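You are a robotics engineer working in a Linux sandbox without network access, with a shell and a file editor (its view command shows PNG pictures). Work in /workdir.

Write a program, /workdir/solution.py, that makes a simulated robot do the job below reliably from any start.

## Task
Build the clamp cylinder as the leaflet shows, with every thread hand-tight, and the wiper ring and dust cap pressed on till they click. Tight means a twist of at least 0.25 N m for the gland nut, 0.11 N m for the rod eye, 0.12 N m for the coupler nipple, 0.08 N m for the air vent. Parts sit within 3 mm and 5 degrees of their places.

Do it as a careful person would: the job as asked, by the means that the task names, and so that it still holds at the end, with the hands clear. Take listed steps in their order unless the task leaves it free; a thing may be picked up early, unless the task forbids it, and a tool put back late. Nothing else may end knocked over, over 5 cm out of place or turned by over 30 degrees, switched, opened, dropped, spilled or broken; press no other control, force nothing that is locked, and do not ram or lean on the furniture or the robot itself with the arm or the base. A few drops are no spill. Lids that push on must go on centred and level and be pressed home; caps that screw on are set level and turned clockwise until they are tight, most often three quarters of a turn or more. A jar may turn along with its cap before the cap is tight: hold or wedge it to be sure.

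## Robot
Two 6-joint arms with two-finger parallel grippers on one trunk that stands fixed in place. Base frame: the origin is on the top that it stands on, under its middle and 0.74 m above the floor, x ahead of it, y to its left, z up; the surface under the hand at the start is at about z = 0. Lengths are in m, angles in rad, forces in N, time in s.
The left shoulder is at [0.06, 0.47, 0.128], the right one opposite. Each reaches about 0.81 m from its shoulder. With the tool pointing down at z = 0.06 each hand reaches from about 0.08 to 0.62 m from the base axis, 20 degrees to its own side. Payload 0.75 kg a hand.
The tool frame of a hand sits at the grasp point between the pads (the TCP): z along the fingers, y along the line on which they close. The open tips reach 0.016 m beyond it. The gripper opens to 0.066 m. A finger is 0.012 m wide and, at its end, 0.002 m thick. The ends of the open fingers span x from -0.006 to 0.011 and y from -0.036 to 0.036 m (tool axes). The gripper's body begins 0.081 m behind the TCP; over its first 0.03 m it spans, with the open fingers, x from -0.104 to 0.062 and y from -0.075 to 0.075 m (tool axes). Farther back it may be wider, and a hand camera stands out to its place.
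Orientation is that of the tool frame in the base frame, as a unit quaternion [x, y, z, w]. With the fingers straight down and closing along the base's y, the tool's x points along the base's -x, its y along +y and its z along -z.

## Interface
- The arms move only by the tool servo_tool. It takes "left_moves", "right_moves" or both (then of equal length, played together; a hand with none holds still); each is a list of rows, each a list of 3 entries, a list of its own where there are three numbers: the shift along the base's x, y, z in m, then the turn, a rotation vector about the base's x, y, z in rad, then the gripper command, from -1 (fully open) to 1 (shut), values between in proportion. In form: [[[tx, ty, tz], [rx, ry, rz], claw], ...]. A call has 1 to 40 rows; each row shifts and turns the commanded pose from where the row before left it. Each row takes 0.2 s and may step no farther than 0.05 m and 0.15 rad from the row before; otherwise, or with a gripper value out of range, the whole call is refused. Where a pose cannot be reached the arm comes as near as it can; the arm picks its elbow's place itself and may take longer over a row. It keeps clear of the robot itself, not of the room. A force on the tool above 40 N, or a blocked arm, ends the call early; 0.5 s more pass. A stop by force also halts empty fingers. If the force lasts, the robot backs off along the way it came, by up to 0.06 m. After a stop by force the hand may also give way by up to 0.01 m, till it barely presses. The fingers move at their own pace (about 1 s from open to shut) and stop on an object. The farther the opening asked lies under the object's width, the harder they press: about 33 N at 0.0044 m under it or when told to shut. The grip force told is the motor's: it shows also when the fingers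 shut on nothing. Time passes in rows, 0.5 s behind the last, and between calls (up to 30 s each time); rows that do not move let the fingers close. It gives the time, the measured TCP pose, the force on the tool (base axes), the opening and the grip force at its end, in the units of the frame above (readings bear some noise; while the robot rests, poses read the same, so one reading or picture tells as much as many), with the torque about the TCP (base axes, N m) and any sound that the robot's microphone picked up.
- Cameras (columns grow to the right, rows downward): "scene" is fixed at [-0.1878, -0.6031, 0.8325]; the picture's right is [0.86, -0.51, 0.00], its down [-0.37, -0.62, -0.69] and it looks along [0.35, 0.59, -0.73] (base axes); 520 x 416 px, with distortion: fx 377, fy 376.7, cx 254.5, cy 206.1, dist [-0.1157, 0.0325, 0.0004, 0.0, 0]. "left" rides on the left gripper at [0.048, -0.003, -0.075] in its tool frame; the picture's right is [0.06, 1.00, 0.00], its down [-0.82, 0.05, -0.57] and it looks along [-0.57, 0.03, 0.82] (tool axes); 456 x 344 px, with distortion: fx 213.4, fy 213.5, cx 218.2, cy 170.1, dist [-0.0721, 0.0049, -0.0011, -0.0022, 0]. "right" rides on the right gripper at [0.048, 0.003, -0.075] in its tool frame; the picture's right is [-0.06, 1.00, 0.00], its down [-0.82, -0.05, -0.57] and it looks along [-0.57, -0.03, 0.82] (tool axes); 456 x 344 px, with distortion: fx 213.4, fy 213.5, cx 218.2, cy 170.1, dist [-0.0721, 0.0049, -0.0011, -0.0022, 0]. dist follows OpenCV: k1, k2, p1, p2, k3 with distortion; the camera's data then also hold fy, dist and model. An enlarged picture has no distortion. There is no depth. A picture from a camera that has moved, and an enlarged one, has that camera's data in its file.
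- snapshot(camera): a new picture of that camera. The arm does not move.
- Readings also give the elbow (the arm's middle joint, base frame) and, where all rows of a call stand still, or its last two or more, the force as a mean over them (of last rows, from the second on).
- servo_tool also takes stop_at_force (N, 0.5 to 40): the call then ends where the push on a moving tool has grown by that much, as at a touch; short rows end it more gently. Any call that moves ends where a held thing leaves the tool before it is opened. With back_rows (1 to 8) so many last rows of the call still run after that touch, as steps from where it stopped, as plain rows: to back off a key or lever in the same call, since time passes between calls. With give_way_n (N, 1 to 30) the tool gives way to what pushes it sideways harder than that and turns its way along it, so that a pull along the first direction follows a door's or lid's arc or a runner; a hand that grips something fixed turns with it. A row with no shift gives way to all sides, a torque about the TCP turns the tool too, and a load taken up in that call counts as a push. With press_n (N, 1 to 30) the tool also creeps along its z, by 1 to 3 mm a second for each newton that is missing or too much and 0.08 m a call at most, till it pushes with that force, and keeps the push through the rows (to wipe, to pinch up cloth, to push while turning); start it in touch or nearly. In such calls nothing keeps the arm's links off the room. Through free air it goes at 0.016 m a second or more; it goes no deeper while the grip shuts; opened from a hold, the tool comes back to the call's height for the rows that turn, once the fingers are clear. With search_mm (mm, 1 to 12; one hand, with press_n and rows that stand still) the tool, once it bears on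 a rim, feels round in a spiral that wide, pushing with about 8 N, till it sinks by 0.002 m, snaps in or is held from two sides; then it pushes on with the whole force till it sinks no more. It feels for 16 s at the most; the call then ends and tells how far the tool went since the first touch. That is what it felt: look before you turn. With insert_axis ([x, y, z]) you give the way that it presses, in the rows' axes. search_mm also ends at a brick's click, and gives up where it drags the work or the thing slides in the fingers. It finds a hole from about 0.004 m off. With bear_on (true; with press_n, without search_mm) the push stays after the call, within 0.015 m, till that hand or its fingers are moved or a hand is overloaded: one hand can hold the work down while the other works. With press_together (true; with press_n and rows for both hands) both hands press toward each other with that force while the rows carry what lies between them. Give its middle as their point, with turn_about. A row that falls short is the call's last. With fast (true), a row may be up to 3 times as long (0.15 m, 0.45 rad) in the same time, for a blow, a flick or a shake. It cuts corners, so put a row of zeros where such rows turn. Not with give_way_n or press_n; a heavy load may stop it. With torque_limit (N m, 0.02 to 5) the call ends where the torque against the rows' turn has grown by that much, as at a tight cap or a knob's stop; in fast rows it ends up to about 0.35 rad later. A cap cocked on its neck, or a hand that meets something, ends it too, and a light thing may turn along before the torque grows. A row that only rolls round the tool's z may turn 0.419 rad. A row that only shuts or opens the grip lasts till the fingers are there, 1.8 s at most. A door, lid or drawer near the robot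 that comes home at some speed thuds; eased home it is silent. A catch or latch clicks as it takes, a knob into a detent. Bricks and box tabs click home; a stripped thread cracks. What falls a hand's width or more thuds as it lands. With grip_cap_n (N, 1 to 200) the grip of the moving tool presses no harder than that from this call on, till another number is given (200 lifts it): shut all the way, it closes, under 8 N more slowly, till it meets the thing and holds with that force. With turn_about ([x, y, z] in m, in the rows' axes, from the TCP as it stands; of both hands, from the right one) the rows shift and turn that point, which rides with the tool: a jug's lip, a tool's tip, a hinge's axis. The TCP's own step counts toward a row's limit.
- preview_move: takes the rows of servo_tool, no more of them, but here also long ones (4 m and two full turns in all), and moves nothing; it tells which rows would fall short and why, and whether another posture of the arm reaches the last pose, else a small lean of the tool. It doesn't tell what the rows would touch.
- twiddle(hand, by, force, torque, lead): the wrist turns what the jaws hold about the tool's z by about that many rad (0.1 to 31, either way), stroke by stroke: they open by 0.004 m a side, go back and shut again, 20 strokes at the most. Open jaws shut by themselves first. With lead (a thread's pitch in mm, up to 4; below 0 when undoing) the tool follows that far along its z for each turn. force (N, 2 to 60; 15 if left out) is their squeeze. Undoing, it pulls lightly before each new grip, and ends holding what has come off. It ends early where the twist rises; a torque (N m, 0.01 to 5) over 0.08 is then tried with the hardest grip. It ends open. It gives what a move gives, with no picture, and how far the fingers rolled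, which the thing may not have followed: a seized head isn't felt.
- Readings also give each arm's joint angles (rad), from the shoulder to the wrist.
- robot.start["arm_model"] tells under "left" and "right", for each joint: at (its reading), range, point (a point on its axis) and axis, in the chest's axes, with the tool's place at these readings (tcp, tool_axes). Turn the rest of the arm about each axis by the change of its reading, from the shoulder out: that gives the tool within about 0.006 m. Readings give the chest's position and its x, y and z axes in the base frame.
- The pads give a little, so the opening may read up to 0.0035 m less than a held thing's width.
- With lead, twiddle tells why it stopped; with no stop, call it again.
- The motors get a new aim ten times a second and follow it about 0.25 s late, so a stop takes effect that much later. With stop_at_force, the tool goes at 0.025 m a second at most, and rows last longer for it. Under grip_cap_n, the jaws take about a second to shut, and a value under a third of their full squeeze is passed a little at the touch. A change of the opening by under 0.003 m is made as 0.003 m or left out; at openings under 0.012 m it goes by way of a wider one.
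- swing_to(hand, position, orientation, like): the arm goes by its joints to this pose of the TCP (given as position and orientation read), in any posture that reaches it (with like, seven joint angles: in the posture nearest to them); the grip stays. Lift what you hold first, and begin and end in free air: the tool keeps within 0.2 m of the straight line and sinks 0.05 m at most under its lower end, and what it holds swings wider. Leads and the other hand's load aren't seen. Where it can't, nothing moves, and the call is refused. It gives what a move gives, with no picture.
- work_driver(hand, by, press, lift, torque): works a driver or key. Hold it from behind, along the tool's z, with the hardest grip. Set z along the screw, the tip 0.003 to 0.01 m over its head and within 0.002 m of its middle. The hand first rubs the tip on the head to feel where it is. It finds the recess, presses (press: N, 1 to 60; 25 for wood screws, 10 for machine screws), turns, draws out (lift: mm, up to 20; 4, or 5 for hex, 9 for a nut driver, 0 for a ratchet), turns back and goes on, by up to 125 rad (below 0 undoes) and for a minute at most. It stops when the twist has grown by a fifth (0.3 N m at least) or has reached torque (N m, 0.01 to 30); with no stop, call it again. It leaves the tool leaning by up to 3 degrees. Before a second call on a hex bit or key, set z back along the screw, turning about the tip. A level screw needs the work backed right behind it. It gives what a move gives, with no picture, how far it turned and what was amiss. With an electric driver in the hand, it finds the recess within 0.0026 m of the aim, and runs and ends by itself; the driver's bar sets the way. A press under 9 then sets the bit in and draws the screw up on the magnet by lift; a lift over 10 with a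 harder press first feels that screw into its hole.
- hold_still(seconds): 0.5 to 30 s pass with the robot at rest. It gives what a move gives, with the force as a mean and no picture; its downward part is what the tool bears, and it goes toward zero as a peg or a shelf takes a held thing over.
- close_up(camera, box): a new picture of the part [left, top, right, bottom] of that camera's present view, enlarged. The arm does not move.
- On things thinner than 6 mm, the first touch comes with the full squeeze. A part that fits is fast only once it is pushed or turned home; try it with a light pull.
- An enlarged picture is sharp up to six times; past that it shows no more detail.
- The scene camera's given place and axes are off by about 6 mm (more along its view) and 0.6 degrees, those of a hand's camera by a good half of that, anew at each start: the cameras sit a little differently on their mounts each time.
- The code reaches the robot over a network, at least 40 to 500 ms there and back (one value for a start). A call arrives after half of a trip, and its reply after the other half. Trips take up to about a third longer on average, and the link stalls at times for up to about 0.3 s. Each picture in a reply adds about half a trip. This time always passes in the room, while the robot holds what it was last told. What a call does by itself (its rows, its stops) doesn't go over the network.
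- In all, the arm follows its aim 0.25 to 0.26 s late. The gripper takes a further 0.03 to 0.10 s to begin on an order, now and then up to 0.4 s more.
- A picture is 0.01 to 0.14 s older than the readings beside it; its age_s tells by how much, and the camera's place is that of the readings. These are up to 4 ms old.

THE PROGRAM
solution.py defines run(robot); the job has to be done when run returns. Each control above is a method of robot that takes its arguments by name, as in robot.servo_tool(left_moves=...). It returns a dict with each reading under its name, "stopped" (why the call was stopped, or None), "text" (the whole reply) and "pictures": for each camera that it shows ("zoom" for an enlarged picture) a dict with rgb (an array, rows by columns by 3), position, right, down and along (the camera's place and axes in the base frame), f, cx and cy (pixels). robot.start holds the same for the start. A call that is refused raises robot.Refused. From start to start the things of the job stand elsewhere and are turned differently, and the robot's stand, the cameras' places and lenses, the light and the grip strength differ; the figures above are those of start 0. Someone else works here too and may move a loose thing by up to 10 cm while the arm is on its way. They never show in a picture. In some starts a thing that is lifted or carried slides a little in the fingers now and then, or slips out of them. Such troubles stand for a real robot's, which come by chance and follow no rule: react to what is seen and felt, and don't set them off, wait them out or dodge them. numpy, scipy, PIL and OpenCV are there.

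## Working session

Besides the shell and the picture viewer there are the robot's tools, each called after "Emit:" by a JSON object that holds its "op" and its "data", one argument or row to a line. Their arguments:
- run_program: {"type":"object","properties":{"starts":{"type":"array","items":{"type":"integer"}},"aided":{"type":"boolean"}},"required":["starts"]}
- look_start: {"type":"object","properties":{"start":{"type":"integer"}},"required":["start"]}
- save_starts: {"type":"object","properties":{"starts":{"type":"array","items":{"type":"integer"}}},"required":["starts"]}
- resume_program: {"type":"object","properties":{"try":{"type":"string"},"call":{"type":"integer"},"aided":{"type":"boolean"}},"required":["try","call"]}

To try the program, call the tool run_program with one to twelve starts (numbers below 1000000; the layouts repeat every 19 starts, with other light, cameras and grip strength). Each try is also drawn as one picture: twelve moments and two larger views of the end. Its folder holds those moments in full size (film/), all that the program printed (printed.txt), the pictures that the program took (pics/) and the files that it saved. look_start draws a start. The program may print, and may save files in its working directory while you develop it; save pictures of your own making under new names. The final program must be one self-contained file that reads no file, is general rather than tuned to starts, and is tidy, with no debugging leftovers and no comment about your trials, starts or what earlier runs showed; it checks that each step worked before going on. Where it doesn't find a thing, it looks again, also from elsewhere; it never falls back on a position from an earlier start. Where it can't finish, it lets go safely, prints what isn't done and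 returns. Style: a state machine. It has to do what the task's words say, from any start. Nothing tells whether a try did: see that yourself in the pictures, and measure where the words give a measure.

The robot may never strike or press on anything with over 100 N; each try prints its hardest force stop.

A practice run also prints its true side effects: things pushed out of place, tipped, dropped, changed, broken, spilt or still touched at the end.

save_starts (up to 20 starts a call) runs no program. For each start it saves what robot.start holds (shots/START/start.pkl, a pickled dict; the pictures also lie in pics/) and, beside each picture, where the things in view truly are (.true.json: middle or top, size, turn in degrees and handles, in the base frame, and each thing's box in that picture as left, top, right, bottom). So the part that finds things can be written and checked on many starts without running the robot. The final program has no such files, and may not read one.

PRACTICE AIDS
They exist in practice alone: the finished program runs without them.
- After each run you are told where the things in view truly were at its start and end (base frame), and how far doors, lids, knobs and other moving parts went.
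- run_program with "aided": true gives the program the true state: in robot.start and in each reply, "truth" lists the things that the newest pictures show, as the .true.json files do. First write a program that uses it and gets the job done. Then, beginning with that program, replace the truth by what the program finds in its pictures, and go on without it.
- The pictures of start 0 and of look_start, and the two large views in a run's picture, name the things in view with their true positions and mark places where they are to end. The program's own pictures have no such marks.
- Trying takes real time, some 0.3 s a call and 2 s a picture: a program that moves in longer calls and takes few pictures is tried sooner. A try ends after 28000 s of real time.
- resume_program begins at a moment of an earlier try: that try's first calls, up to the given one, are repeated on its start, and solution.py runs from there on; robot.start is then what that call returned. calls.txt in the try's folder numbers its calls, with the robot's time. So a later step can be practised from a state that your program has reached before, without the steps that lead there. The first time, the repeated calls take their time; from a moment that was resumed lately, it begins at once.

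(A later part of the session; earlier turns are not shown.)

```bash
cd /workdir; cat src/65_world.py
```

```text
# ---------------------------------------------------------------- the table and all on it

# How high, and how near to its shoulder, the hand may go on its way across the table.
LEVELS = [(height, 1) for height in (0, 0.07, 0.1, 0.13, 0.16, 0.19, 0.23, 0.3)] + [(0.3, 0.36), (1, 1)]


class World:
    """Knows where things are, looks for them, and moves the arms among them."""

    def __init__(self, robot):
        self.link = Link(robot)
        self.arms = [Arm(self.link, side) for side in ("left", "right")]
        self.base, self.parts = Thing("cylinder body", "grey"), parts_in_order()
        self.things = [self.base, Thing("fitting holder", "wood")] + self.parts
        self.fixed = [(TRUNK, np.eye(4))] + [
            (ARM_FOOT, frame(arm.shoulder * [1, 1, 0])) for arm in self.arms]
        self.leaflet = []       # its body, once it is found
        self.sightings, self.working = [], None

    def bodies(self, without=()):
        """All that is known to stand about, the arms and what they hold left out."""
        return self.fixed + self.leaflet + [thing.body for thing in self.things if thing.pose is not None
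                                            and thing not in without and thing.parent not in self.arms]

    def near(self, view, thing, place):
        """The bodies that may hide a thing at some place from a view."""
        load = self.load(view.arm)
        found = [load.body] if load not in (None, thing) else []
        sight = np.linspace(place, view.pose[:3, 3], 15)
        for body in self.bodies([thing]):
            if clearance(sight, [body], 1.0) < thing.size.max() / 2 + 15 * MM:
                found.append(body)
        return found

    def lost(self):
        return [thing for thing in self.things if thing.spot is thing.parent is None]

    # looking

    def snapshot(self, arm):
        return View(self.link.call("snapshot", camera=arm.side)["pictures"][arm.side], arm)

    def close_up(self, arm, points, margin):
        """An enlarged view of some points and a margin around them."""
        lens = arm.lens
        seen = carry(inverse(arm.tool @ arm.mount), points)
        slopes = seen[:, :2] / np.maximum(seen[:, 2:], 0.02)
        slopes = slopes * (1 + lens["dist"][0] * np.minimum((slopes ** 2).sum(1, keepdims=True), 2))
        pixels = slopes * lens["f"] + [lens["cx"], lens["cy"]]
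        size = np.array(np.shape(lens["rgb"])[1::-1])
        span = np.ptp(pixels, axis=0) + 2 * margin * lens["f"] / max(seen[:, 2].mean(), 0.02)
        half = size / 2 * np.clip((span / size).max(), 1 / 6, 0.95)
        middle = np.clip((pixels.min(0) + pixels.max(0)) / 2, half, size - half)
        corners = [int(round(value)) for value in np.r_[middle - half, middle + half]]
        return View(self.link.call("close_up", camera=arm.side, box=corners)["pictures"]["zoom"], arm)

    def spread(self, arm):
        """How far a resting thing may seem to be from level and from the table."""
        count = len({tuple(s.q) for s in self.sightings if s.arm is arm})
        height, tilt = (1 * MM, 0.01) if count > 4 else (8 * MM, 0.05)
        return [5 * MM, 5 * MM, height, tilt, tilt, 0.15]

    def note(self, thing, fit):
        """Takes in a fit of a thing on the table."""
        pose = thing.levelled(fit.pose)
        doubt = 4 * MM + 5 * self.spread(fit.view.arm)[2]
        if thing.spot is None or norm(pose[:3, 3] - thing.pose[:3, 3]) > doubt \
                or norm(difference(pose, thing.pose)[3:]) > 0.3:
            thing.put_at(pose)
            thing.trust = 0.0
        thing.trust = max(thing.trust, fit.quality)
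        if fit.score > 0.3:
            self.sightings.append(Sighting(fit, thing.spot))

    def inspect(self, arm):
        """Takes a picture, follows the known things in it and looks for the lost ones."""
        view = self.snapshot(arm)
        table = cv2.morphologyEx((view.tint("table") > 0.7).astype(np.uint8), cv2.MORPH_OPEN,
                                 np.ones((7, 7), np.uint8))
        if not table.any():
            return view
        todo = cv2.fillConvexPoly(0 * table, cv2.convexHull(cv2.findNonZero(table)), 1) > 0
        held = [thing.body for thing in self.things if thing.parent is arm]
        robot = view.fingers() + held + self.fixed + arm.bodies(view.q)[3:]
        todo &= ~grown(view.cover(robot), 5) & ~grown(view.cover(self.leaflet), 2)
        noted = []
        for tint in TINTS:
            queue = blobs(todo & (view.tint(tint) > 0.5))
            while queue:
                pixels = queue.pop(0)
                mask = np.zeros_like(todo)
                mask[pixels[:, 1], pixels[:, 0]] = True
                if table[grown(mask, 7) & ~grown(mask, 3)].mean() < 0.3 \
                        or np.percentile(view.tint(tint)[mask], 80) < 0.9:
                    continue
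                thing, fit = self.identify(view, tint, pixels, noted)
                if thing:
                    noted.append(thing)
                    self.note(thing, fit)
                    todo &= ~grown(view.cover([(thing.shape, fit.pose)]), 2)
                    queue += blobs(mask & todo)
        calibrate(self.arms, self.sightings, 5)
        return view

    def identify(self, view, tint, pixels, noted):
        """Which thing a patch of some tint shows, and its fit."""
        centre, reach = pixels.mean(0), np.ptp(pixels, axis=0).max() / 3 + 3
        spread, likely = self.spread(view.arm), []
        place = view.on_level(centre, 0.02)
        if unit(view.pose[:3, 3] - place)[2] < 0.6:
            return None, None
        for thing in self.things:
            if thing.tint == tint and thing not in noted and thing.parent is None:
                area = view.cover([(thing.shape, next(thing.ways_to_rest(view, centre)))]).sum()
                if (0.15 if thing.clarity[0] < 0.7 else 0.3) < len(pixels) / max(area, 1) < 3:
                    likely.append(thing)
        for thing in likely:
            if thing.trust > SURE:
                shift = view.on_level(centre, thing.middle[2]) - thing.middle
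                if norm(shift) < 5 * spread[2] + thing.size.max() / 2:
                    fit = match(view, thing, [frame(shift) @ thing.pose, thing.pose], reach, spread,
                                self.near(view, thing, thing.middle))
                    if fit and fit.quality > 0.62:
                        return thing, fit
        if all(thing.trust > SURE for thing in likely):
            return None, None
        close = self.close_up(view.arm, view.on_level(pixels, 0.02), 15 * MM)
        best, least = (None, None), 0.7
        for thing in likely:
            fit = match(close, thing, thing.ways_to_rest(view, centre), reach * close.f / view.f, spread,
                        self.near(close, thing, place))
            if fit:
                unhidden = len(close.outline(thing.shape, fit.pose)[0])
                fit.quality *= min(1, fit.count / max(100, 0.8 * unhidden)) ** 0.5
                if fit.quality > least:
                    least = fit.quality
                    best = (thing, fit) if fit.quality > min(thing.trust, SURE) else (None, None)
        return best

    def measure(self, arm, thing):
        """Takes a close look at a thing on the table; tells whether it is still there."""
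        view = self.close_up(arm, carry(thing.pose, thing.points), 8 * MM)
        guesses = [thing.pose @ twist for twist in thing.twists]
        fit = match(view, thing, guesses, 6 * MM / view.pixel_size(thing.middle), self.spread(arm),
                    self.near(view, thing, thing.middle), [thing.pose])
        if fit is None or fit.quality < 0.55:
            return False
        self.note(thing, fit)
        calibrate(self.arms, self.sightings)
        return True

    def measure_held(self, arm, part):
        """Finds how a part sits in the fingers, where it may have slid; tells whether it shows clearly."""
        view = self.close_up(arm, carry(part.pose, part.points), 10 * MM)
        depths = np.arange(-4, max(12, part.size[2] / MM / 3), 4)
        slides = sorted(grid((0, 4, -4), depths, (0, 0.3, -0.3, 0.6, -0.6)),
                        key=lambda slide: norm(slide * [1, 1 / len(depths), 25]))
        guesses = [view.tool @ frame([x * MM, 0, TIP + z * MM], rot(Y * turn)) @ frame(-Z * TIP)
                   @ part.local @ twist for x, z, turn in slides for twist in part.twists]
        fit = best_fit(view, part.shape, guesses, [2 * MM, MM, 2 * MM, 0.03, 0.1, 0.1],
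                       self.near(view, part, part.middle), view.tool[:3, :3], 0.6 + 0.015 * len(depths))
        if fit.score > 0.25:
            part.local = inverse(view.tool) @ fit.pose
        return fit.score > 0.38

    def measure_mounted(self, arm, part):
        """Finds how high a part sits, near its seat or else anywhere on its way; tells whether it shows."""
        height, yaw = part.local[2, 3], heading(part.local[:3, 0])
        turns = sorted(np.arange(-PI, PI, PI / 24), key=abs)[:48 // part.flats if part.flats else 1]
        middle = max(height, part.entry) + 5 * MM
        least = 0.55 * part.clarity.min()
        for heights, least in ((np.r_[height, np.arange(part.seat, middle, 4 * MM)], least),
                               (np.arange(middle, part.rims[0], 4 * MM), max(least, 0.45))):
            guesses = [self.base.pose @ frame(part.port + Z * height, rot(Z * (yaw + turn)))
                       for turn in turns for height in heights]
            if not guesses:
                break
            view = self.close_up(arm, np.vstack([carry(pose, part.points) for pose in guesses]), 8 * MM)
            fit = best_fit(view, part.shape, guesses, [MM, MM, 3 * MM, 0.02, 0.02, 0.2],
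                           self.near(view, part, part.middle))
            if fit.score > least:
                part.local = inverse(self.base.pose) @ fit.pose
                return True
        return False

    def locate_leaflet(self, views):
        """Finds the leaflet as the patch of its size where no view shows the table."""
        xs, ys = np.arange(-0.1, 0.9, 4 * MM), np.arange(-0.75, 0.75, 4 * MM)
        cells = grid(xs, ys, [0.0])
        bare, shown = np.zeros(len(cells)), np.zeros(len(cells), bool)
        for view in views:
            pixels = view.project(cells)
            inside = view.contains(pixels) & (unit(view.pose[:3, 3] - cells)[:, 2] > 0.4)
            u, v = pixels[inside].round().astype(int).T
            bare[inside] += view.tint("table")[v, u] > 0.7
            shown[inside] |= ~grown(view.cover(view.fingers()), 5)[v, u]
        bare = np.minimum(bare / 2, 1).reshape(len(xs), -1).astype(np.float32)
        offsets, best = square(0.26, 65), (-np.inf, None)
        for yaw in np.radians(np.arange(-130, -49, 2)):
            x, y = (offsets @ rot(Z * yaw)[:2, :2]).T
            foot = (abs(x) < 0.21) & (abs(y) < 0.096)
            rim = (abs(x) < 0.24) & (abs(y + 0.05) < 0.076) & ~foot
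            kernel = (rim / rim.sum() - 4 * foot / foot.sum()).reshape(131, 131)
            merit = cv2.filter2D(bare, -1, kernel.astype(np.float32), borderType=cv2.BORDER_CONSTANT)
            if merit.max() > best[0]:
                best = merit.max(), frame(cells[merit.argmax()], rot(Z * yaw))
        self.leaflet = [(SHAPES["leaflet"], best[1])]

    def survey(self):
        """Looks over the whole table with both hands, which also calibrates them."""
        for arm in self.arms:
            arm.follow(arm.paced([arm.q, arm.aloft(arm.q[0], 0.28), arm.aloft(0, 0.25)], FAST))
        cells, views = self.table_cells(), []
        for arm in self.arms:
            wanted = np.where(cells[:, 1] * np.sign(arm.shoulder[1]) > -0.1, 1, 0.15)
            tour = list(itertools.islice(self.outlooks(arm, cells, wanted), 9))
            while tour:
                self.go(arm, tour.pop(np.argmin([abs(q - arm.q).max() for q in tour])))
                views.append(self.inspect(arm))
        calibrate(self.arms, self.sightings, 5)
        self.locate_leaflet(views)

    def find(self, thing):
        """Looks for a lost or doubtful thing, first around where it was last seen, then everywhere."""
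        cells = self.table_cells()
        last = thing.middle if thing.spot else np.zeros(3) if thing.last_seen is None else thing.last_seen
        nearby = np.exp(-(norm((cells - last)[:, :2], axis=1) / 0.15) ** 2)
        for wanted, count in ((nearby, 3), (np.ones(len(cells)), 9)):
            for arm in sorted(self.arms, key=lambda arm: norm(arm.shoulder - last)):
                for q in itertools.islice(self.outlooks(arm, cells, wanted), count):
                    self.go(arm, q)
                    self.inspect(arm)
                    if thing.trust > SURE:
                        return True
        return thing.pose is not None

    def table_cells(self):
        cells = grid(np.arange(-0.06, 0.54, 0.03), np.arange(-0.57, 0.58, 0.03), [0.005])
        return cells[~hidden(cells, Z, [(shape, pose) for shape, pose in self.fixed[1:]])]

    def outlooks(self, arm, cells, wanted):
        """High postures, each chosen to show much of what the earlier ones did not."""
        view = View(arm.lens, arm)
        free, options, chosen = ~grown(view.cover(view.fingers()), 15), [], []
        screens, inward = self.bodies(), -np.sign(arm.shoulder[1])
        for waist, radius, yaw, tilt in grid(np.radians(np.arange(-15, 80, 15)), (0.2, 0.28, 0.36, 0.44),
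                                             np.radians(np.arange(-150, 151, 30)), (-0.35, 0, 0.3)):
            view.q = arm.aloft(waist * inward, radius, yaw, tilt)
            if view.q is None or arm.room(view.q, PALM_SKIN, [WALLS]) < 0.02 \
                    or clearance(carry(view.tool, PALM_SKIN), self.fixed, 0.06) < 0.05:
                continue
            pixels, eye = view.project(cells), view.pose[:3, 3]
            shown = view.contains(pixels, 25) & (unit(eye - cells)[:, 2] > 0.75)
            shown[shown] = free[tuple(pixels[shown, ::-1].astype(int).T)]
            options.append((view.q, eye, shown))
        while options:
            q = chosen[-1] if chosen else arm.q
            merits = [(wanted[shown] ** 2).sum() / (1 + 0.1 * abs(option - q).max())
                      * (1 + 0.4 * min([1.5] + [abs(option - old)[3:].max() for old in chosen]))
                      for option, _, shown in options]
            q, eye, shown = options.pop(np.argmax(merits))
            shown[shown] = ~hidden(cells[shown], eye, screens)
            wanted = np.where(shown, 0.4 * wanted, wanted)
            chosen.append(q)
            yield q

    # moving

    def load(self, arm):
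        return next((thing for thing in self.things if thing.parent is arm), None)

    def obstacles(self, arm, without=()):
        others = [body for other in self.arms if other is not arm for body in other.bodies(other.q)]
        return self.bodies(without) + others + [WALLS]

    def room(self, arm, q, obstacles):
        """How much room the arm and its load have at a posture, up to 3 cm."""
        points, load = hand_skin(arm.gap), self.load(arm)
        if load:
            points = np.vstack([points, carry(load.local, load.points)])
        floor = max([0] + [thing.size.max() for thing in self.lost()])
        if not self.leaflet or self.base.pose is None:
            floor = 0.265
        return min(arm.room(q, points, obstacles), carry(arm.tool_at(q), points)[:, 2].min() - floor)

    def detours(self, arm, start, goal):
        """The corners of ways between two postures that swerve, and may turn the hand halfway."""
        middle = arm.tool_at((start + goal) / 2)
        for distance, bearing in grid((0.07, 0.14), np.arange(6) * PI / 3):
            via = arm.solve(frame(rot(Z * bearing) @ X * distance) @ middle)
            if via is not None:
                yield [start, np.r_[via[:5], (start[5] + goal[5]) / 2], goal]
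                if abs(goal[5] - start[5]) > 1:
                    yield [start, np.r_[via[:5], start[5]], np.r_[via[:5], goal[5]], goal]

    def route(self, arm, goal):
        """Joint vectors that lead to a goal with room to spare, by a short way; with a load, by a low one."""
        obstacles, load, options = self.obstacles(arm), self.load(arm), {}
        room = remembering(lambda q: self.room(arm, q, obstacles))
        place = remembering(lambda q: arm.tool_at(q)[:3, 3])

        def up_to(way, height, radius):
            there = [place(q)[2] > height and norm((place(q) - arm.shoulder)[:2]) < radius for q in way]
            return way[:1 + np.argmax(there + [True])]

        def length(path):
            risks = [10 * place(q)[2] if load else 1 for q in path]
            steps = abs(np.diff(path, axis=0) * [2, 2, 2, 1, 1, 0.3]).max(1)
            return steps @ np.convolve(risks, [0.5, 0.5], "valid")

        ways = [arm.rising(q, 0.32, 0.26, room) for q in (arm.q, goal)]
        ends, best = min(room(way[0]) for way in ways), (np.inf, None)
        for height, radius in LEVELS:
            up, down = (up_to(way, height, radius) for way in ways)
            if (len(up), len(down), 0) not in options:
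                detours = self.detours(arm, up[-1], down[-1]) if load and height < 0.2 else []
                for count, corners in enumerate([[up[-1], down[-1]], *detours]):
                    options[len(up), len(down), count] = length(up + corners + down[::-1]), up, corners, down
        for cost, up, corners, down in sorted(options.values(), key=lambda option: option[0]):
            if cost >= best[0]:
                break
            across = [q for a, b in zip(corners, corners[1:])
                      for q in np.linspace(a, b, 3 + int(abs(b - a) @ [25, 25, 25, 10, 10, 6]))[1:]]
            least = min(2 * MM, ends - 1.5 * MM)
            needed = max(least, 0.03 - (best[0] - cost) / 150)
            if all(room(q) > least for q in up + down) \
                    and all(room(q) > needed for q in corners[1:] + across[::4] + across):
                cost += 150 * (0.03 - min(map(room, across)))
                cost += 1000 * max(0, min(8 * MM, ends) - min(map(room, up + across + down)))
                best = min(best, (cost, up + across[:-1] + down[::-1]), key=lambda option: option[0])
        if best[1] is None:
            raise Trouble("no free way for the arm")
        return best[1]

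    def go(self, arm, goal):
        """Moves through free air to a posture, once the other arm is out of the way."""
        if self.working not in (None, arm):
            self.park(self.working)
        self.working = arm
        for _ in range(3):
            stop = arm.follow(arm.paced(self.route(arm, goal), FAST))
            if stop:
                raise Trouble(stop)
            if norm(difference(arm.tool, arm.tool_at(goal)) * [1, 1, 1, .2, .2, .2]) < 0.025:
                return
        raise Trouble(f"the {arm.side} arm did not get there")

    def reach(self, arm, pose):
        q = arm.solve(pose, 0.03)
        if q is None:
            raise Trouble(f"out of the {arm.side} arm's reach")
        self.go(arm, q)

    def park(self, arm):
        self.go(arm, arm.aloft(0, 0.25))
```

```bash
cd /workdir; cat src/60_things.py src/50_view.py
```

```text
# ---------------------------------------------------------------- things and their recognition

SURE = 0.85     # the quality of a fit that leaves no doubt


class Thing:
    """A thing of the job.  It is at a spot, on a parent (thing or arm), or lost.

    It can rest on the table at each of its tilts, in degrees and the likeliest first;
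    at a tilt below 0 it lies on its edge.
    """

    def __init__(self, name, tint, tilts=(0,), turned=False, clarity=0.78):
        self.name, self.tint, self.shape = name, tint, SHAPES[name]
        self.clarity = np.resize(clarity, 2)    # how well it usually shows, standing and lying
        self.twists = [np.eye(4)]               # turns about its axis that are easily mistaken
        self.points = skin(self.shape, 4 * MM)
        low, high = self.points.min(0), self.points.max(0)
        self.centre, self.size = (low + high) / 2, high - low
        self.tilts, self.turned = np.radians(tilts), turned
        self.spot = self.parent = self.local = None
        self.last_seen, self.trust = None, 0.0

    def __str__(self):
        return self.name

    @property
    def pose(self):
        if self.parent is not None:
            return None if self.parent.pose is None else self.parent.pose @ self.local
        return self.spot.pose if self.spot else None

    @property
    def middle(self):
        return carry(self.pose, self.centre)

    @property
    def body(self):
        return self.shape, self.pose

    def put_at(self, pose):
        self.spot, self.parent = Spot(pose), None

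    def put_on(self, parent, local):
        self.spot, self.parent, self.local, self.trust = None, parent, local, 1.0

    def lose(self):
        self.last_seen, self.trust = self.middle, 0.0
        self.spot = self.parent = None

    def resting(self, middle, yaw, tilt):
        """Its pose on the table with its middle over a point."""
        rotation = rot(Z * yaw) @ rot(X * abs(tilt)) @ rot(Z * PI / 2 * (tilt < 0))
        position = middle - rotation @ self.centre
        position[2] = -(self.points @ rotation[2]).min() if tilt else 0
        return frame(position, rotation)

    def ways_to_rest(self, view, pixel):
        """The resting poses that show its middle at a pixel, or its foot if it is slender."""
        anchors = [self.centre] + [0.15 * self.centre] * int(self.size[2] > 3 * self.size[0])
        for anchor, tilt in itertools.product(anchors, self.tilts[:1 if self.last_seen is None else None]):
            alike = self.turned and abs(np.sin(tilt)) < 0.1
            for yaw in [0] if alike else np.arange(20) * PI / 10:
                pose = self.resting(np.zeros(3), yaw, tilt)
                point = carry(pose, anchor)
                yield frame(view.on_level(pixel, point[2]) - point) @ pose

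    def levelled(self, pose):
        """The resting pose nearest to a measured one."""
        tilt = self.tilts[np.argmin(abs(abs(self.tilts) - angle_between(pose[:3, 2], Z)))]
        yaw = heading(pose[:3, 2]) + PI / 2 if abs(np.sin(tilt)) > 0.1 else heading(pose[:3, 0])
        return self.resting(carry(pose, self.centre), yaw, tilt)


class Part(Thing):
    """A thing to be mounted, with heights in mm.

    The pads hold it at its waist, and the finger tips reach deeper by depth.
    Its foot goes down over the port, past the rims, to where it enters; from
    there it falls, is pushed, or is screwed to its seat.  Where a pinch is too
    weak for the push, the finger tips press on it from above, tips apart.
    """

    def __init__(self, name, tint, tilts, waist, depth, width, rims, entry, seat, port=(0, 0),
                 flats=0, clarity=0.78, squeeze=200, push=0, clicks=False, torque=0, pitch=0, tips=0):
        super().__init__(name, tint, tilts, not flats, clarity)
        self.waist, self.depth, self.width = waist * MM, depth * MM, width * MM
        self.rims, self.entry, self.seat = np.array(rims) * MM, entry * MM, seat * MM
        self.port = np.r_[port[:2], 0] * MM
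        self.flats, self.squeeze = flats, squeeze
        self.push, self.clicks, self.torque, self.pitch = push, clicks, torque, pitch * MM
        self.tips, self.sinks = tips * MM, entry - seat > 20
        self.play = (15 if self.sinks else 4 if push and not torque else 2.5) * MM
        self.twists += [spin(PI / 6)] * (flats == 6)

    def between_pads(self, local):
        """From where to where it reaches across the jaws, given its pose in the tool frame."""
        points = carry(local, self.points)
        points = points[abs(points[:, 0]) < max(14 * MM, abs(points[:, 0]).min() + 8 * MM)]
        across = points[points[:, 2] < max(TIP + 2 * MM, points[:, 2].min() + MM), 1]
        return across.min(), across.max()


def parts_in_order():
    return [
        Part("air vent", "brass", (90, 0, 180), 14, 2.5, 17, [88], 84, 79.7, VENT_PORT,
             flats=6, clarity=0.66, torque=0.08, pitch=0.8),
        Part("coupler nipple", "grey", (90, 102.6, 0, 180), 15.5, 3, 22, [54], 48, 43.2, NIPPLE_PORT,
             flats=6, clarity=0.58, torque=0.12, pitch=1.3),
        Part("dust cap", "red", (0, 180, 90), 12, 5, 23, [84], 70, 65, NIPPLE_PORT,
             clicks=True, tips=11.5),
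        Part("piston rod", "grey", (0, 95), 96, 6, 18, [112], 25, 24.5, clarity=0.63),
        Part("stop tube", "grey", (0, 90), 15, 6, 26, [183.5, 166], 104, 44.5),
        Part("return spring", "green", (0, 90), 26, 6, 35.4, [183.5, 112], 95, 44.5,
             clarity=(0.78, 0.55), squeeze=15),
        Part("guide bush", "brass", (0, 180, 77), 18, 5, 46, [183.5, 166, 112], 103, 98),
        Part("rod seal", "blue", (0, 90), 4, 2, 30, [183.5, 166], 122, 120, push=10, tips=22),
        Part("gland nut", "grey", (0, 180, 90), 14, 6, 58, [183.5, 137, 120, 112], 105.5, 99.4,
             torque=0.25, pitch=1.5),
        Part("wiper ring", "grey", (0, 180, 90), 6, 2.5, 35, [183.5, 159], 135, 131,
             clicks=True, tips=23.5),
        Part("rod eye", "grey", (97, 0, -82), 35, 9, 16, [183.5], 175.5, 170.3,
             flats=2, clarity=0.66, push=20, torque=0.11, pitch=1.25)]


def square(half, steps):
    return grid(*[np.linspace(-half, half, 2 * steps + 1)] * 2)


def match(view, thing, guesses, reach, spread, others, expected=()):
    """The best fit of a thing at any expected pose or up to reach pixels from any guess.

    Its quality, about 1 for a true fit, joins the evidence of colour and edges.
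    """
    def slide(pose, half, steps, edges):
        shifts = square(half, steps)
        merit = view.filling(thing.tint, (thing.shape, pose), others, shifts)
        if edges:
            _, pixels, normals = view.outline(thing.shape, pose, others)
            if len(pixels):
                merit = merit + view.agreement(pixels, normals, shifts, round(half / steps))
        middle = carry(pose, thing.centre)
        moved = view.on_level(view.project(middle) + shifts[merit.argmax()], middle[2])
        return merit.max(), frame(moved - middle) @ pose

    found = sorted((slide(pose, reach, 8, False) for pose in guesses), key=lambda f: -f[0])
    best = None
    for pose in [*expected] + [pose for merit, pose in found[:4] if merit > max(0.15, found[0][0] - 0.2)]:
        scale = view.pixel_size(carry(pose, thing.centre))
        pose = slide(pose, max(reach / 5, 3 * MM / scale), 6, True)[1]
        fit = Fit(view, thing.shape, pose, spread, others, reach=max(2 * MM, thing.size.max() / 25))
        filling = view.filling(thing.tint, (thing.shape, fit.pose), others, np.zeros((1, 2)))[0]
        fit.quality = np.sqrt(max(filling, 0) * max(fit.score, 0)) / thing.clarity[int(abs(pose[2, 2]) < 0.9)]
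        if best is None or fit.quality > best.quality:
            best = fit
    return best


def best_fit(view, shape, guesses, spread, others, axes=np.eye(3), enough=0.65):
    """The best fit from the guesses, which come with the likeliest first; ever less is enough."""
    fits = []
    for guess in guesses:
        fits.append(Fit(view, shape, guess, spread, others, axes, 3 * MM))
        best = max(fits, key=lambda fit: fit.score + 0.06 * (fit is fits[0]))
        if best.score > enough:
            break
        enough = max(0.4, enough - 0.015)
    return best


def blobs(mask):
    """The pixels of each patch of a mask, the largest first."""
    count, labels = cv2.connectedComponents(mask.astype(np.uint8))
    sizes = np.bincount(labels.ravel())
    return [np.argwhere(labels == i)[:, ::-1]
            for i in sorted(range(1, count), key=lambda i: -sizes[i]) if sizes[i] > 20]


def grown(mask, pixels):
    return cv2.dilate(mask.astype(np.uint8), np.ones((2 * pixels + 1,) * 2, np.uint8)) > 0
# ---------------------------------------------------------------- pictures

# Colours as log(red / green) and log(blue / green), less those of the table.
TINTS = {"grey": (-0.38, 0.11), "green": (-0.7, -0.25), "blue": (-0.55, 0.6), "red": (0.5, 0.03),
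         "brass": (-0.1, -0.42), "wood": (-0.19, -0.16)}


class View:
    """One picture of a hand camera, free of distortion."""

    def __init__(self, picture, arm):
        rgb = np.asarray(picture["rgb"])
        self.f, self.middle = picture["f"], np.array([picture["cx"], picture["cy"]])
        self.size = np.array(rgb.shape[1::-1])
        if "dist" in picture:
            lens = np.array([[self.f, 0, self.middle[0]], [0, picture["fy"], self.middle[1]], Z])
            ideal = np.array([[self.f, 0, self.middle[0]], [0, self.f, self.middle[1]], Z])
            rgb = cv2.undistort(rgb, lens, np.array(picture["dist"], float), None, ideal)
        self.rgb = rgb
        self.tones = cv2.GaussianBlur(np.sqrt(rgb.astype(np.float32) / 255), (0, 0), 0.8)
        self.arm, self.q, self.gap = arm, arm.q_of(picture), arm.gap
        self.slopes, self.tints = {}, {}
        logs = np.log(cv2.GaussianBlur(rgb.astype(np.float32), (0, 0), 0.8) + 4)
        colour = logs[..., ::2] - logs[..., 1:2]
        reddish = (abs(colour - [0.5, -0.17]) < 0.24).all(-1) & (rgb[..., 0] > 70)
        if "dist" in picture and reddish.mean() > 0.08:
            arm.table_colour = np.median(colour[reddish], axis=0)
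        self.colour = (colour - arm.table_colour).astype(np.float32)

    @property
    def tool(self):
        return self.arm.tool_at(self.q)

    @property
    def pose(self):
        return self.tool @ self.arm.mount

    def fingers(self):
        tool = self.tool
        return [(shape, tool @ pose) for shape, pose in fingers(self.gap)]

    def project(self, points):
        seen = carry(inverse(self.pose), points)
        return seen[..., :2] / np.maximum(seen[..., 2:], 2 * MM) * self.f + self.middle

    def rays(self, pixels):
        slopes = (np.asarray(pixels, float) - self.middle) / self.f
        return np.concatenate([slopes, np.ones_like(slopes[..., :1])], -1) @ self.pose[:3, :3].T

    def on_level(self, pixels, height):
        """Where the rays through some pixels meet a level plane."""
        rays, eye = self.rays(pixels), self.pose[:3, 3]
        return eye + rays * (height - eye[2]) / np.minimum(rays[..., 2:], -1e-3)

    def pixel_size(self, point):
        return carry(inverse(self.pose), point)[2] / self.f

    def contains(self, pixels, margin=4):
        return ((pixels > margin) & (pixels < self.size - 1 - margin)).all(-1)

    def tint(self, name):
        """How strongly each pixel shows a tint, from 0 to 1."""
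        if name not in self.tints:
            if name == "table":
                strength = np.clip(2 - norm(self.colour, axis=-1) / 0.1, 0, 1)
            else:
                pure = np.array(TINTS[name])
                along = self.colour @ pure / (pure @ pure)
                aside = abs(self.colour @ [-pure[1], pure[0]]) / (pure @ pure)
                strength = np.clip((along - 0.3) / 0.45, 0, 1) \
                    * np.clip((0.65 - aside / np.maximum(along, 0.3)) / 0.25, 0, 1)
            self.tints[name] = strength.astype(np.float32)
        return self.tints[name]

    def cover(self, bodies):
        """The mask of the pixels that the bodies cover."""
        mask = np.zeros(self.size[::-1], np.uint8)
        to_camera = inverse(self.pose)
        for shape, pose in bodies:
            for solid in shape:
                points = carry(pose, solid.points)
                points = points[carry(to_camera, points)[:, 2] > 5 * MM]
                if len(points) > 2 and not solid.cut:
                    corners = self.project(points).clip(-2e4, 2e4).round().astype(np.int32)
                    cv2.fillConvexPoly(mask, cv2.convexHull(corners), 1)
        return mask

    def outline(self, shape, pose, others=()):
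        """The visible edge points of a body, with their pixels and normals."""
        eye = self.pose[:3, 3]
        spacing = max(1.2 * MM, 6 * self.pixel_size(pose[:3, 3]))
        edges = [solid.edges(carry(inverse(pose), eye), spacing) for solid in shape]
        points, directions = map(np.vstack, zip(*edges))
        points, directions = carry(pose, points), directions @ pose[:3, :3].T
        pixels = self.project(points)
        tangents = self.project(points + directions * 0.1 * MM) - pixels
        shown = self.contains(pixels)
        shown[shown] = ~hidden(points[shown], eye, [(shape, pose), *self.fingers(), *others])
        return points[shown], pixels[shown], unit(tangents[shown] @ [[0, 1], [-1, 0]])

    def find_edges(self, pixels, normals, reach):
        """The offset of the best edge along each normal, and its weight."""
        half = int(np.ceil(2 * reach)) + 3
        offsets = np.arange(-half, half + 1) * 0.5
        profiles = 0
        for aside in (-1.5, 0, 1.5):
            probes = ((pixels + aside * normals @ [[0, 1], [-1, 0]])[:, None]
                      + normals[:, None] * offsets[:, None]).astype(np.float32)
            profiles = profiles + cv2.remap(self.tones, probes, None, cv2.INTER_LINEAR,
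                                            borderMode=cv2.BORDER_REPLICATE) / 3
        slope = norm(profiles[:, 2:] - profiles[:, :-2], axis=2)
        before, here, after = slope[:, :-2], slope[:, 1:-1], slope[:, 2:]
        offsets = offsets[2:-2]
        merit = ((here >= after) & (here > before)) * np.minimum(here, 0.06) \
            * np.exp(-0.5 * (offsets / (0.6 * reach)) ** 2)
        best = np.arange(len(pixels)), merit.argmax(1)
        bow = np.minimum(before[best] - 2 * here[best] + after[best], -1e-9)
        weights = np.clip((here[best] - 0.008) / 0.03, 0, 1) * (merit[best] > 0)
        shifts = np.clip(0.25 * (before[best] - after[best]) / bow, -0.5, 0.5)
        return offsets[best[1]] + shifts, weights

    def agreement(self, pixels, normals, shifts, blur):
        """For each shift, how well the picture's edges run along an outline (up to 1)."""
        if blur not in self.slopes:
            tones = cv2.GaussianBlur(self.tones, (0, 0), blur) if blur else self.tones
            dx, dy = (cv2.Sobel(tones, cv2.CV_32F, *d) * np.hypot(1, blur) / 8 for d in ((1, 0), (0, 1)))
            self.slopes[blur] = np.dstack([(dx * dx).sum(2), (dx * dy).sum(2), (dy * dy).sum(2)])
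        probes = (shifts[:, None] + pixels).astype(np.float32)
        xx, xy, yy = np.moveaxis(cv2.remap(self.slopes[blur], probes, None, cv2.INTER_LINEAR), -1, 0)
        u, v = normals.T
        across = np.maximum(xx * u * u + 2 * xy * u * v + yy * v * v, 0)
        energy = xx + yy + 1e-9
        return ((2 * (across / energy) ** 2 - 0.75) / 1.25 * energy / (energy + 0.012 ** 2)).mean(1)

    def filling(self, tint, body, others, shifts):
        """For each shift, how well a tint fills a body's silhouette and ends there (up to 1)."""
        inside, blocked = self.cover([body]), self.cover([*self.fingers(), *others])
        width = max(2.5, 0.14 * np.sqrt(inside.sum()))
        around = cv2.distanceTransform(1 - inside, cv2.DIST_L2, 3)
        means = []
        for mask in (inside > 0, (around > 1) & (around < 1 + width)):
            pixels = np.argwhere(mask & (blocked == 0))[:, ::-1]
            if len(pixels) < 10:
                return np.zeros(len(shifts))
            pixels = pixels[np.linspace(0, len(pixels) - 1, 199).astype(int)]
            probes = (shifts[:, None] + pixels).astype(np.float32)
            means.append(cv2.remap(self.tint(tint), probes, None, cv2.INTER_NEAREST).mean(1))
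        return means[0] - means[1]


class Fit:
    """A body's pose, drawn onto the edges in a view.

    The spread tells how far the pose may be from the first guess: shifts along
    and turns about the given axes.
    """

    def __init__(self, view, shape, guess, spread, others=(), axes=np.eye(3), reach=2 * MM):
        self.view, self.pose, self.score, self.count = view, guess, 0.0, 0
        scale = max(min(view.pixel_size(carry(guess, solid.centre)) for solid in shape), 0.02 * MM)
        prior = np.kron(np.eye(2), axes.T) / np.array(spread)[:, None]
        fine = max(1.5, 0.4 * MM / scale)
        for reach in np.geomspace(max(reach / scale, 2 * fine), fine, 5):
            points, pixels, normals = view.outline(shape, self.pose, others)
            if len(points) < 12:
                self.score = 0.0
                return
            offsets, weights = view.find_edges(pixels, normals, reach)
            jacobian = self.jacobian(points, normals)
            step, drift = np.zeros(6), prior @ difference(self.pose, guess)
            for _ in range(4):
                misses = jacobian @ step - offsets
                trust = weights / (1 + (4 * misses / reach) ** 2) / (0.8 * reach) ** 2
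                self.hessian = jacobian.T @ (jacobian * trust[:, None])
                self.gradient = jacobian.T @ (trust * misses)
                change = np.linalg.solve(self.hessian + prior.T @ prior,
                                         -self.gradient - prior.T @ (drift + prior @ step))
                step += change
            self.gradient += self.hessian @ change
            self.pose = nudged(self.pose, step)
        _, pixels, normals = view.outline(shape, self.pose, others)
        self.count = len(pixels)
        if self.count:
            self.score = view.agreement(pixels, normals, np.zeros((1, 2)), 0)[0]

    def jacobian(self, points, normals):
        """How a nudge of the pose moves the edge points along their normals."""
        camera = self.view.pose
        seen = carry(inverse(camera), points)
        pulls = np.c_[normals, -(normals * seen[:, :2]).sum(1) / seen[:, 2]]
        pulls = pulls * self.view.f / seen[:, 2:] @ camera[:3, :3].T
        return np.c_[pulls, np.cross(points - self.pose[:3, 3], pulls)]
```

```bash
cd /workdir; cat src/70_plan.py; cat dev/drive.py
```

```text
# ---------------------------------------------------------------- planning

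YAWS = np.arange(24) * PI / 12
LEANS = (-0.6, -0.3, 0, 0.3)


def stands(pose):
    return pose[2, 2] > 0.9


class Grasp:
    """A way for an arm to take a part at some pose.

    The hand has a yaw and a lean, and leans back by turn before it sets the part down.
    It holds the part at its waist or middle, or off that along the part's axis.
    """

    def __init__(self, arm, part, pose, yaw, lean=0.0, turn=0.0, off=0.0):
        self.arm, self.part, self.pose = arm, part, pose
        self.yaw, self.lean, self.turn, self.off = yaw, lean, turn, off
        rotation = pointing(yaw, lean)
        sideways = abs(rotation[:, 1] @ pose[:3, 2]) < 0.5
        at_waist = stands(pose) or part.flats and sideways
        middle = carry(pose, Z * off + (Z * part.waist if at_waist and not off else part.centre))
        aside = 0.7 * MM if part.torque and stands(pose) else 2.5 * MM
        tool = frame(middle - rotation @ [aside, 0, TIP - part.depth], rotation)
        self.tool = raised(tool, max(0, 1.5 * MM - carry(tool, FINGER_SKINS[0])[:, 2].min()))
        self.local = inverse(self.tool) @ pose
        top = carry(pose, part.points)[:, 2].max()
        self.rise = max(40 * MM, top + TIP + 8 * MM - self.tool[2, 3])
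        self.width = 2 * np.abs(part.between_pads(self.local)).max()
        self.gap, self.ease = OPEN, -np.inf


def holding(local, yaw, lean, axis):
    """The hand's rotation, near some yaw and lean, that puts the held part's axis along axis."""
    rotation = pointing(yaw, lean)
    return aligning(rotation @ local[:3, 2], axis) @ rotation


class Planner:
    """Chooses arms, grasps and stopovers on the table."""

    def __init__(self, world):
        self.world = world
        self.failed = []        # poses of the hand at which something went wrong
        self.carried = []       # the parts that have been moved without being turned

    def obstacles(self, without):
        return self.world.bodies(without) + [WALLS]

    def ease(self, arm, tool, heights, gap, obstacles):
        """How easily the hand passes some heights above a pose: at best 1, and -inf if it can't."""
        postures = [arm.solve(raised(tool, height)) for height in heights]
        if any(q is None for q in postures) or np.ptp(postures, axis=0).max() > 1:
            return -np.inf
        points, room = hand_skin(gap), 2 * carry(tool, PALM_SKIN)[:, 2].min()
        for q in postures:
            room = min(room, arm.room(q, points, obstacles))
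            if room < 0:
                return -np.inf
        failures = sum(norm(difference(tool, old) * [9, 9, 9, 1, 1, 1]) < 0.5 for old in self.failed)
        return min(room / 0.008 - 0.5, 0.9 + room / 0.3) - max(map(arm.strain, postures)) - 0.5 * failures

    def grasp(self, arm, part, pose, leans=(0,), turn=0.0):
        """The easiest grasp of a part at some pose that is square to it."""
        if abs(pose[2, 2]) < 0.9:
            yaws = heading(-pose[:3, 2]) + np.arange(1 if turn else 4) * PI / 2
        elif part.flats:
            yaws = heading(pose[:3, 0]) + np.arange(part.flats) * 2 * PI / part.flats
        else:
            yaws = YAWS
        return self.easiest([Grasp(arm, part, pose, yaw, lean, turn) for yaw in yaws for lean in leans])

    def easiest(self, grasps, spares=(20 * MM, 10 * MM)):
        """The easiest of some grasps of a part, with the opening that it needs."""
        part = grasps[0].part
        obstacles = self.obstacles([part])
        for grasp in grasps:
            if grasp.width > 60 * MM or grasp.arm.solve(grasp.tool) is None \
                    or clearance(carry(grasp.tool, PALM_SKIN), [(part.shape, grasp.pose)]) < 2 * MM:
                continue
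            for spare in spares:
                gap = min(grasp.width + spare, OPEN)
                ease = self.ease(grasp.arm, grasp.tool, np.linspace(0, grasp.rise, 3), gap, obstacles)
                ease -= 30 * (20 * MM - spare)
                if ease > grasp.ease:
                    grasp.ease, grasp.gap = ease, gap
                if ease > 0.6:
                    break
            grasp.ease -= 0.4 * abs(grasp.lean) * (not grasp.turn) + 0.5 * abs(grasp.local[1, 2])
        return max(grasps, key=lambda grasp: grasp.ease)

    def turning(self, arm, part, pose):
        return self.grasp(arm, part, pose, [0.87], PI / 2)

    # mounting

    def assembly(self):
        base = self.world.base
        return [base] + [part for part in self.world.parts if part.parent is base]

    def over_port(self, part, local, yaw, height):
        """The tool's pose that holds a part upright, its foot at some height on its way."""
        rotation = holding(local, yaw, 0, Z)
        foot = carry(self.world.base.pose, part.port + Z * height)
        return frame(foot - rotation @ local[:3, 3], rotation)

    def mounting(self, arm, part, local):
        """The ease and the yaw of the best way down; a thread starts where the hand can turn far."""
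        obstacles, options = self.obstacles(self.assembly()), []
        heights = np.linspace(0, part.rims[0] + 10 * MM - part.entry, 3)
        for yaw in YAWS:
            tool = self.over_port(part, local, yaw, part.entry)
            ease = self.ease(arm, tool, heights, part.width, obstacles)
            if part.torque and ease > -np.inf:
                ease += 0.15 * (self.free_roll(arm, arm.solve(tool), 1) - 5)
            options.append((ease, yaw))
        return max(options)

    def seated(self, arm, part, turning=False):
        """The grasp of a part in its place that is nearest at hand, or that can turn it farthest.

        A hexagon is taken off its flats only where there is little room to turn.
        """
        obstacles, place, options = self.obstacles(self.assembly()), part.pose[:3, 3], []
        place = place + Z * part.sinks * max(0, BARREL_TOP + MM + part.depth - part.waist - place[2])
        for step in range(0, 24, 12 if part.flats == 2 else 1):
            yaw = heading(part.pose[:3, 0]) + YAWS[step]
            grasp = Grasp(arm, part, frame(place, rot(Z * yaw)), yaw)
            q = arm.solve(grasp.tool)
            if q is not None and arm.room(q, hand_skin(part.width + 16 * MM), obstacles) > 0:
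                merit = 0 if turning else -1.2 * abs(q[5] - arm.q[5])
                if turning or part.flats == 6:
                    merit += self.free_roll(arm, q, 1) * (0.6 if step * part.flats % 24 else 1)
                options.append((merit, yaw, grasp))
        if not options:
            raise Trouble(f"the {part} is out of reach in its place")
        return max(options)[2]

    def free_roll(self, arm, q, way):
        """How far the hand can turn from a posture, clockwise (1) or back (-1)."""
        obstacles, points, tool = self.obstacles(self.assembly()), hand_skin(OPEN), arm.tool_at(q)
        limit, angle = (2.8 if way > 0 else 2.95) - way * q[5], 0.1
        while angle < limit + 0.05:
            spare = clearance(carry(tool @ spin(way * angle), points), obstacles, 0.06) - 5 * MM
            if spare < 0:
                break
            angle += max(0.05, spare / 0.125)
        return max(0, min(angle - 0.05, limit))

    # stopovers

    def free_cells(self, part, arms):
        """Places on the table with room around them that suit the arms, the best first."""
        cells = grid(np.arange(-0.01, 0.5, 0.015), np.arange(-0.5, 0.5, 0.015), [0.01])
        room = gaps(cells, self.obstacles([part])) - part.size[:2].max() / 2
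        merit = np.minimum(room, 0.06) - 0.04 * norm(cells - part.middle, axis=1)
        merit -= 0.3 * np.maximum(0.13 - cells[:, 0], 0)        # the table's edge is behind
        for arm in arms:
            reach = norm((cells - arm.shoulder)[:, :2], axis=1)
            merit -= 0.2 * np.maximum(abs(reach - 0.34) - 0.07, 0) + (reach > 0.57)
        merit[room < 12 * MM] = -1
        while merit.max() > -0.5:
            cell = cells[merit.argmax()]
            merit[norm(cells - cell, axis=1) < 0.04] = -1
            yield cell

    def laying(self, grasp, local, cell, yaw):
        """The tool's pose that sets a part down at a cell."""
        part, lean, was = grasp.part, grasp.lean - grasp.turn, angle_between(grasp.pose[:3, 2], Z)
        if grasp.turn:      # a squat part need not be quite upright
            tilt = PI / 2 if was > 2.7 else 0.15 * (part.size[2] < part.size[0])
            level = -rot(Z * yaw) @ X
        else:               # as it was, or at a better tilt near that
            tilt = next(tilt for tilt in abs(part.tilts) if abs(tilt - was) < 0.24)
            level = unit(pointing(yaw, lean) @ local[:3, 2] * [1, 1, 0])
        tool = frame(rotation=holding(local, yaw, lean, np.cos(tilt) * Z + np.sin(tilt) * level))
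        shift = cell - carry(tool @ local, part.centre)
        shift[2] = -carry(tool @ local, part.points)[:, 2].min()
        return frame(shift) @ tool

    def outlook(self, part, pose, fitters):
        """How near a part at some pose is to being mounted; each stopover costs 1."""
        if stands(pose):
            return max([-2] + [min(self.grasp(arm, part, pose).ease, ease) for arm, ease in fitters.items()])
        return max(self.turning(arm, part, pose).ease - (1 if arm in fitters else 1.3)
                   for arm in self.world.arms) - (pose[2, 2] < -0.9)

    def stopover(self, grasp, local, fitters):
        """The merit, cell and hand's yaw of the best place to set a part down for another grasp."""
        arm, part = grasp.arm, grasp.part
        obstacles, best = self.obstacles([part]), (-np.inf, None, None)
        lists = [self.free_cells(part, {arm, other}) for other in self.world.arms
                 if other in fitters or other is arm]
        cells = (cell for pair in itertools.zip_longest(*lists) for cell in pair if cell is not None)
        for count, cell in enumerate(itertools.islice(cells, 16)):
            options = []
            for yaw in YAWS[::2]:
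                tool = self.laying(grasp, local, cell, yaw)
                ease = self.ease(arm, tool, (0, 0.02, 0.05), grasp.width + 16 * MM, obstacles)
                if ease > -np.inf and clearance(carry(tool @ local, part.points), obstacles) > 10 * MM:
                    options.append((ease, yaw, tool @ local))
            options.sort(key=lambda option: -option[0])
            for ease, yaw, laid in options[:1] if options and stands(options[0][2]) else options:
                merit = 0.5 * ease + self.outlook(part, laid, fitters) - 0.02 * count
                if merit > best[0]:
                    best = merit, cell, yaw
            if best[0] > 1.2 - 0.1 * count:
                break
        return best

    def fitters(self, part):
        """The arms that can mount a part, and how easily."""
        local = Grasp(None, part, np.eye(4), 0).local
        eases = {arm: self.mounting(arm, part, local)[0] for arm in self.world.arms}
        return {arm: ease for arm, ease in eases.items() if ease > max(eases.values()) - 0.5}

    def plan(self, part):
        """The next grasp for a part, if there is any, and whether it is the one that mounts it."""
        fitters, pose, options = self.fitters(part), part.pose, [(-np.inf, None, False)]
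        if not fitters:
            raise Trouble(f"no arm can reach the place of the {part}")
        for arm in fitters if stands(pose) else []:
            grasp = self.grasp(arm, part, pose)
            options.append((1.5 * min(grasp.ease, fitters[arm]) + 1, grasp, True))
        for turn, arm in itertools.product([False] if stands(pose) else [True, False], self.world.arms):
            if max(option[0] for option in options) > 1.2 - (not turn and not stands(pose)):
                break
            grasp = self.turning(arm, part, pose) if turn else self.grasp(arm, part, pose, LEANS)
            if grasp.ease > -np.inf:
                merit = self.stopover(grasp, grasp.local, fitters)[0] + grasp.ease - 1
                options.append((merit - (0 if turn else 0.5 * self.carried.count(part)), grasp, False))
        _, grasp, mounts = max(options, key=lambda option: option[0])
        return grasp or self.freeing(part), mounts

    def freeing(self, part):
        """A grasp for a cornered part: askew or by an end, or else of a loose part beside it."""
        pose, arms = part.pose, self.world.arms
        offs = np.array([0, -0.33, 0.33] if abs(pose[2, 2]) < 0.9 else [0]) * part.size[2]
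        ways = grid(heading(pose[:3, 2]) + YAWS, (-0.6, -0.3, 0, 0.4, 0.8), [0], offs)
        grasp = self.easiest([Grasp(arm, part, pose, *way) for arm in arms for way in ways], [8 * MM])
        near = [other for other in self.world.parts if other.spot and other not in [part, *self.carried]
                and norm((other.middle - part.middle)[:2]) < 45 * MM + other.size.max()]
        for other in near if grasp.ease < -0.5 else []:
            options = [self.grasp(arm, other, other.pose, LEANS) for arm in arms]
            grasp = max([grasp] + options, key=lambda grasp: grasp.ease)
        return grasp if grasp.ease > -np.inf else None
"""dev wrapper: logs, checkpoints"""
import sol,pickle,glob,traceback,time
from sol import *
from harness import *
import harness
STATES='survey choose pick set_down insert fasten press screw regrip let_go check recover stop align tamp stop_over put_back'.split()
class Halt(Exception): pass
CFG={'stop':None}
def instrument():
    spy(sol)
    F0=sol.Fit
    for nm in('measure_held','measure_mounted'):
        def mk(nm,m0):
            def m(w,arm,part,*a,**k):
                fits=[]
                class F(F0):
                    def __init__(s,view,shape,guess,spread,others=(),*a,**k): F0.__init__(s,view,shape,guess,spread,others,*a,**k);s.o=others;fits.append(s)
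                sol.Fit=F;old=part.local
                try: r=m0(w,arm,part,*a,**k)
                finally: sol.Fit=F0
                n=w.link.robot.n
                log('  ',n,nm[8:].upper(),part,bool(r>.25),'e',sorted([round(float(f.score),2) for f in fits])[::-1][:4],'n',[f.count for f in fits][:2],mm(part.local[:3,3]),'axis',mm(part.local[:3,2]),'change',mm(difference(part.local,old)),'of',len(fits))
                if fits: shot(fits[-1].view,[part.body],f"{n:04d} {nm[8:]} {part}",fits[-1].o)
                return r
            return m
        setattr(sol.World,nm,mk(nm,getattr(sol.World,nm)))
    for nm in STATES:
        if not hasattr(sol.Job,nm): continue
        def mk(nm,m0):
            def m(job):
                w=job.world;p=job.todo[0] if job.todo and nm=="choose" else job.part
                log(f"== {nm} {p} call {w.link.robot.n} t{w.link.last['time']:.0f}",'' if p is None or p.pose is None else f'{mm(p.pose[:3,3])} tilt {np.degrees(angle_between(p.pose[:3,2],Z)):.1f}')
                if nm in('choose','insert','fasten','stop_over') or CFG.get('all'):
                    r=w.link.robot;w.link.robot=None;pickle.dump((r.n,job,nm),open(f"ck_{r.n:04d}_{nm}_{p.name.split()[-1] if p else ''}.pkl",'wb'));w.link.robot=r
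                if CFG['stop'] and CFG['stop'](job,nm): raise Halt
                t=time.process_time()
                try: r=m0(job)
                except Trouble as e: log('!! TROUBLE',nm,e);raise
                if nm=='choose' and job.grasp and job.todo: g=job.grasp;log(f'   plan {g.arm.side} yaw {g.yaw:.2f} lean {g.lean} turn {g.turn:.1f} ease {g.ease:.2f} gap {mm(g.gap)} mounts {job.mounts} cpu {time.process_time()-t:.1f}')
                return r
            m.__name__=nm
            return m
        setattr(sol.Job,nm,mk(nm,getattr(sol.Job,nm)))
    s0=sol.Arm.settle
    def st(a,G,*x,**k):
        n=a.link.robot.n;m=difference(a.tool,G);r=s0(a,G,*x,**k);log('     settled',r,mm(m),'->',mm(difference(a.tool,G)),'in',a.link.robot.n-n);return r
    sol.Arm.settle=st
    l0=sol.Job.lower
    def lo(j,h,*a,**k):
        r=l0(j,h,*a,**k);b=j.world.base;log('     lower to',mm(h),r,mm((inverse(b.pose)@j.part.pose)[:3,3]-j.part.port));return r
    sol.Job.lower=lo
def undo_test():
    t0=sol.Job.tighten;done=set()
    def t(j,options):
        r=t0(j,options);a=j.arm
        if r and j.part.name not in done:
            done.add(j.part.name);q0=a.q[5];T=[]
            while a.q[5]>q0-.16 and len(T)<30:
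                a.roll(-.0125,.1,**options);T.append(f'{a.twist:.2f}@{(a.q[5]-q0)*1e3:.0f}')
            log('UNDO',j.part,' '.join(T));a.roll(.08,.05,**options);r=t0(j,options)
        return r
    sol.Job.tighten=t
def job_for(robot,ck=None):
    if ck is None: return Job(Logged(robot)),None
    run,n=ck.split('/')
    n,job,nm=pickle.load(open(sorted(glob.glob(f'/workdir/runs/{run}*/ck_{int(n):04d}*.pkl'))[0],'rb'))
    w=job.world;w.link.robot=Logged(robot);w.link.robot.n=n;w.link.last.update(robot.start)
    for p,new in zip(w.things,[Thing('cylinder body','grey'),Thing('fitting holder','wood')]+parts_in_order()):
        p.__dict__.update({k:v for k,v in new.__dict__.items() if k not in('spot','parent','local','last_seen','trust')})
    for k,v in dict(levels=[],efforts=0).items(): job.__dict__.setdefault(k,v)
    for t in w.things: t.shape=SHAPES[t.name]
    upgrade(job)
    return job,getattr(job,nm)
def drive(robot,ck=None,stop=None,then=None,pre=None):
    instrument();CFG['stop']=stop
    job,state=job_for(robot,ck)
    if pre: state=pre(job) or state
    if state: job.state=state
    try: job.run()
    except Halt:
        CFG['stop']=None
        if then: then(job)
    return job
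def fumble(robot,p=.5,only=None,most=3,skip=True):
    """stress test: let go of the load part-way through carries"""
    rng=np.random.default_rng(int(abs(robot.start['left_position'][0]*1e4+robot.start['right_ft_force'][0]*77+robot.start['pictures']['left']['f']*1e3)))
    g0=sol.World.go;f0=sol.Arm.follow;S={'w':None,'n':{}}
    def go(w,arm,goal):
        S['w']=w
        try: return g0(w,arm,goal)
        finally: S['w']=None
    def follow(arm,path,**o):
        w=S['w'];part=w and w.load(arm)
        if part and len(path)>6 and S['n'].get(part.name,0)<most and (only is None or part.name in only) and rng.random()<p*len(path)/20:
            S['n'][part.name]=S['n'].get(part.name,0)+1
            k=int(rng.integers(0,min(len(path)-3,34)));c0=arm.link.call;wide=float(np.clip(1-2*(arm.gap+12*MM)/OPEN,-1,1))
            def call(control,**a):
                for row in a[arm.side+'_moves'][k:]: row[2]=wide
                return c0(control,**a)
            at=carry(arm.tool_at(path[k])@part.local,part.centre)
            log('FUMBLE',part,'row',k,'of',len(path),mm(at),'rel',mm(carry(inverse(w.base.pose),at)))
            arm.link.call=call
            try: f0(arm,path[:k+4],**o)
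            finally: del arm.link.call
            arm.set_gap(0);S['job'].efforts=0;return 'fumbled'
        return f0(arm,path,**o)
    sol.World.go=go;sol.Arm.follow=follow
    c0=sol.Job.choose;s0=sol.Job.stop
    def choose(job): S['job']=job;return c0(job)
    def stop(job):
        r=s0(job)
        if skip and job.todo:
            p=job.todo.pop(0);log('SKIPPED',p);print('SKIPPED',p);job.efforts=0
            if p.pose is None: p.put_at(frame([0,0,-1]))
            if p.name in('piston rod','gland nut'): job.todo.clear()
            if p.name=='coupler nipple': job.todo.pop(0)
            return job.choose
    sol.Job.choose=choose;sol.Job.stop=stop
def upgrade(job):
    w=job.world
    if isinstance(w.leaflet,np.ndarray): w.leaflet=[(SHAPES['leaflet'],w.leaflet)]
    if 'part' not in job.__dict__ and job.todo: job.part=job.todo[0]
    job.planner.__dict__.setdefault('carried',[])
    if job.grasp: job.grasp.__dict__.setdefault('off',0.)
```

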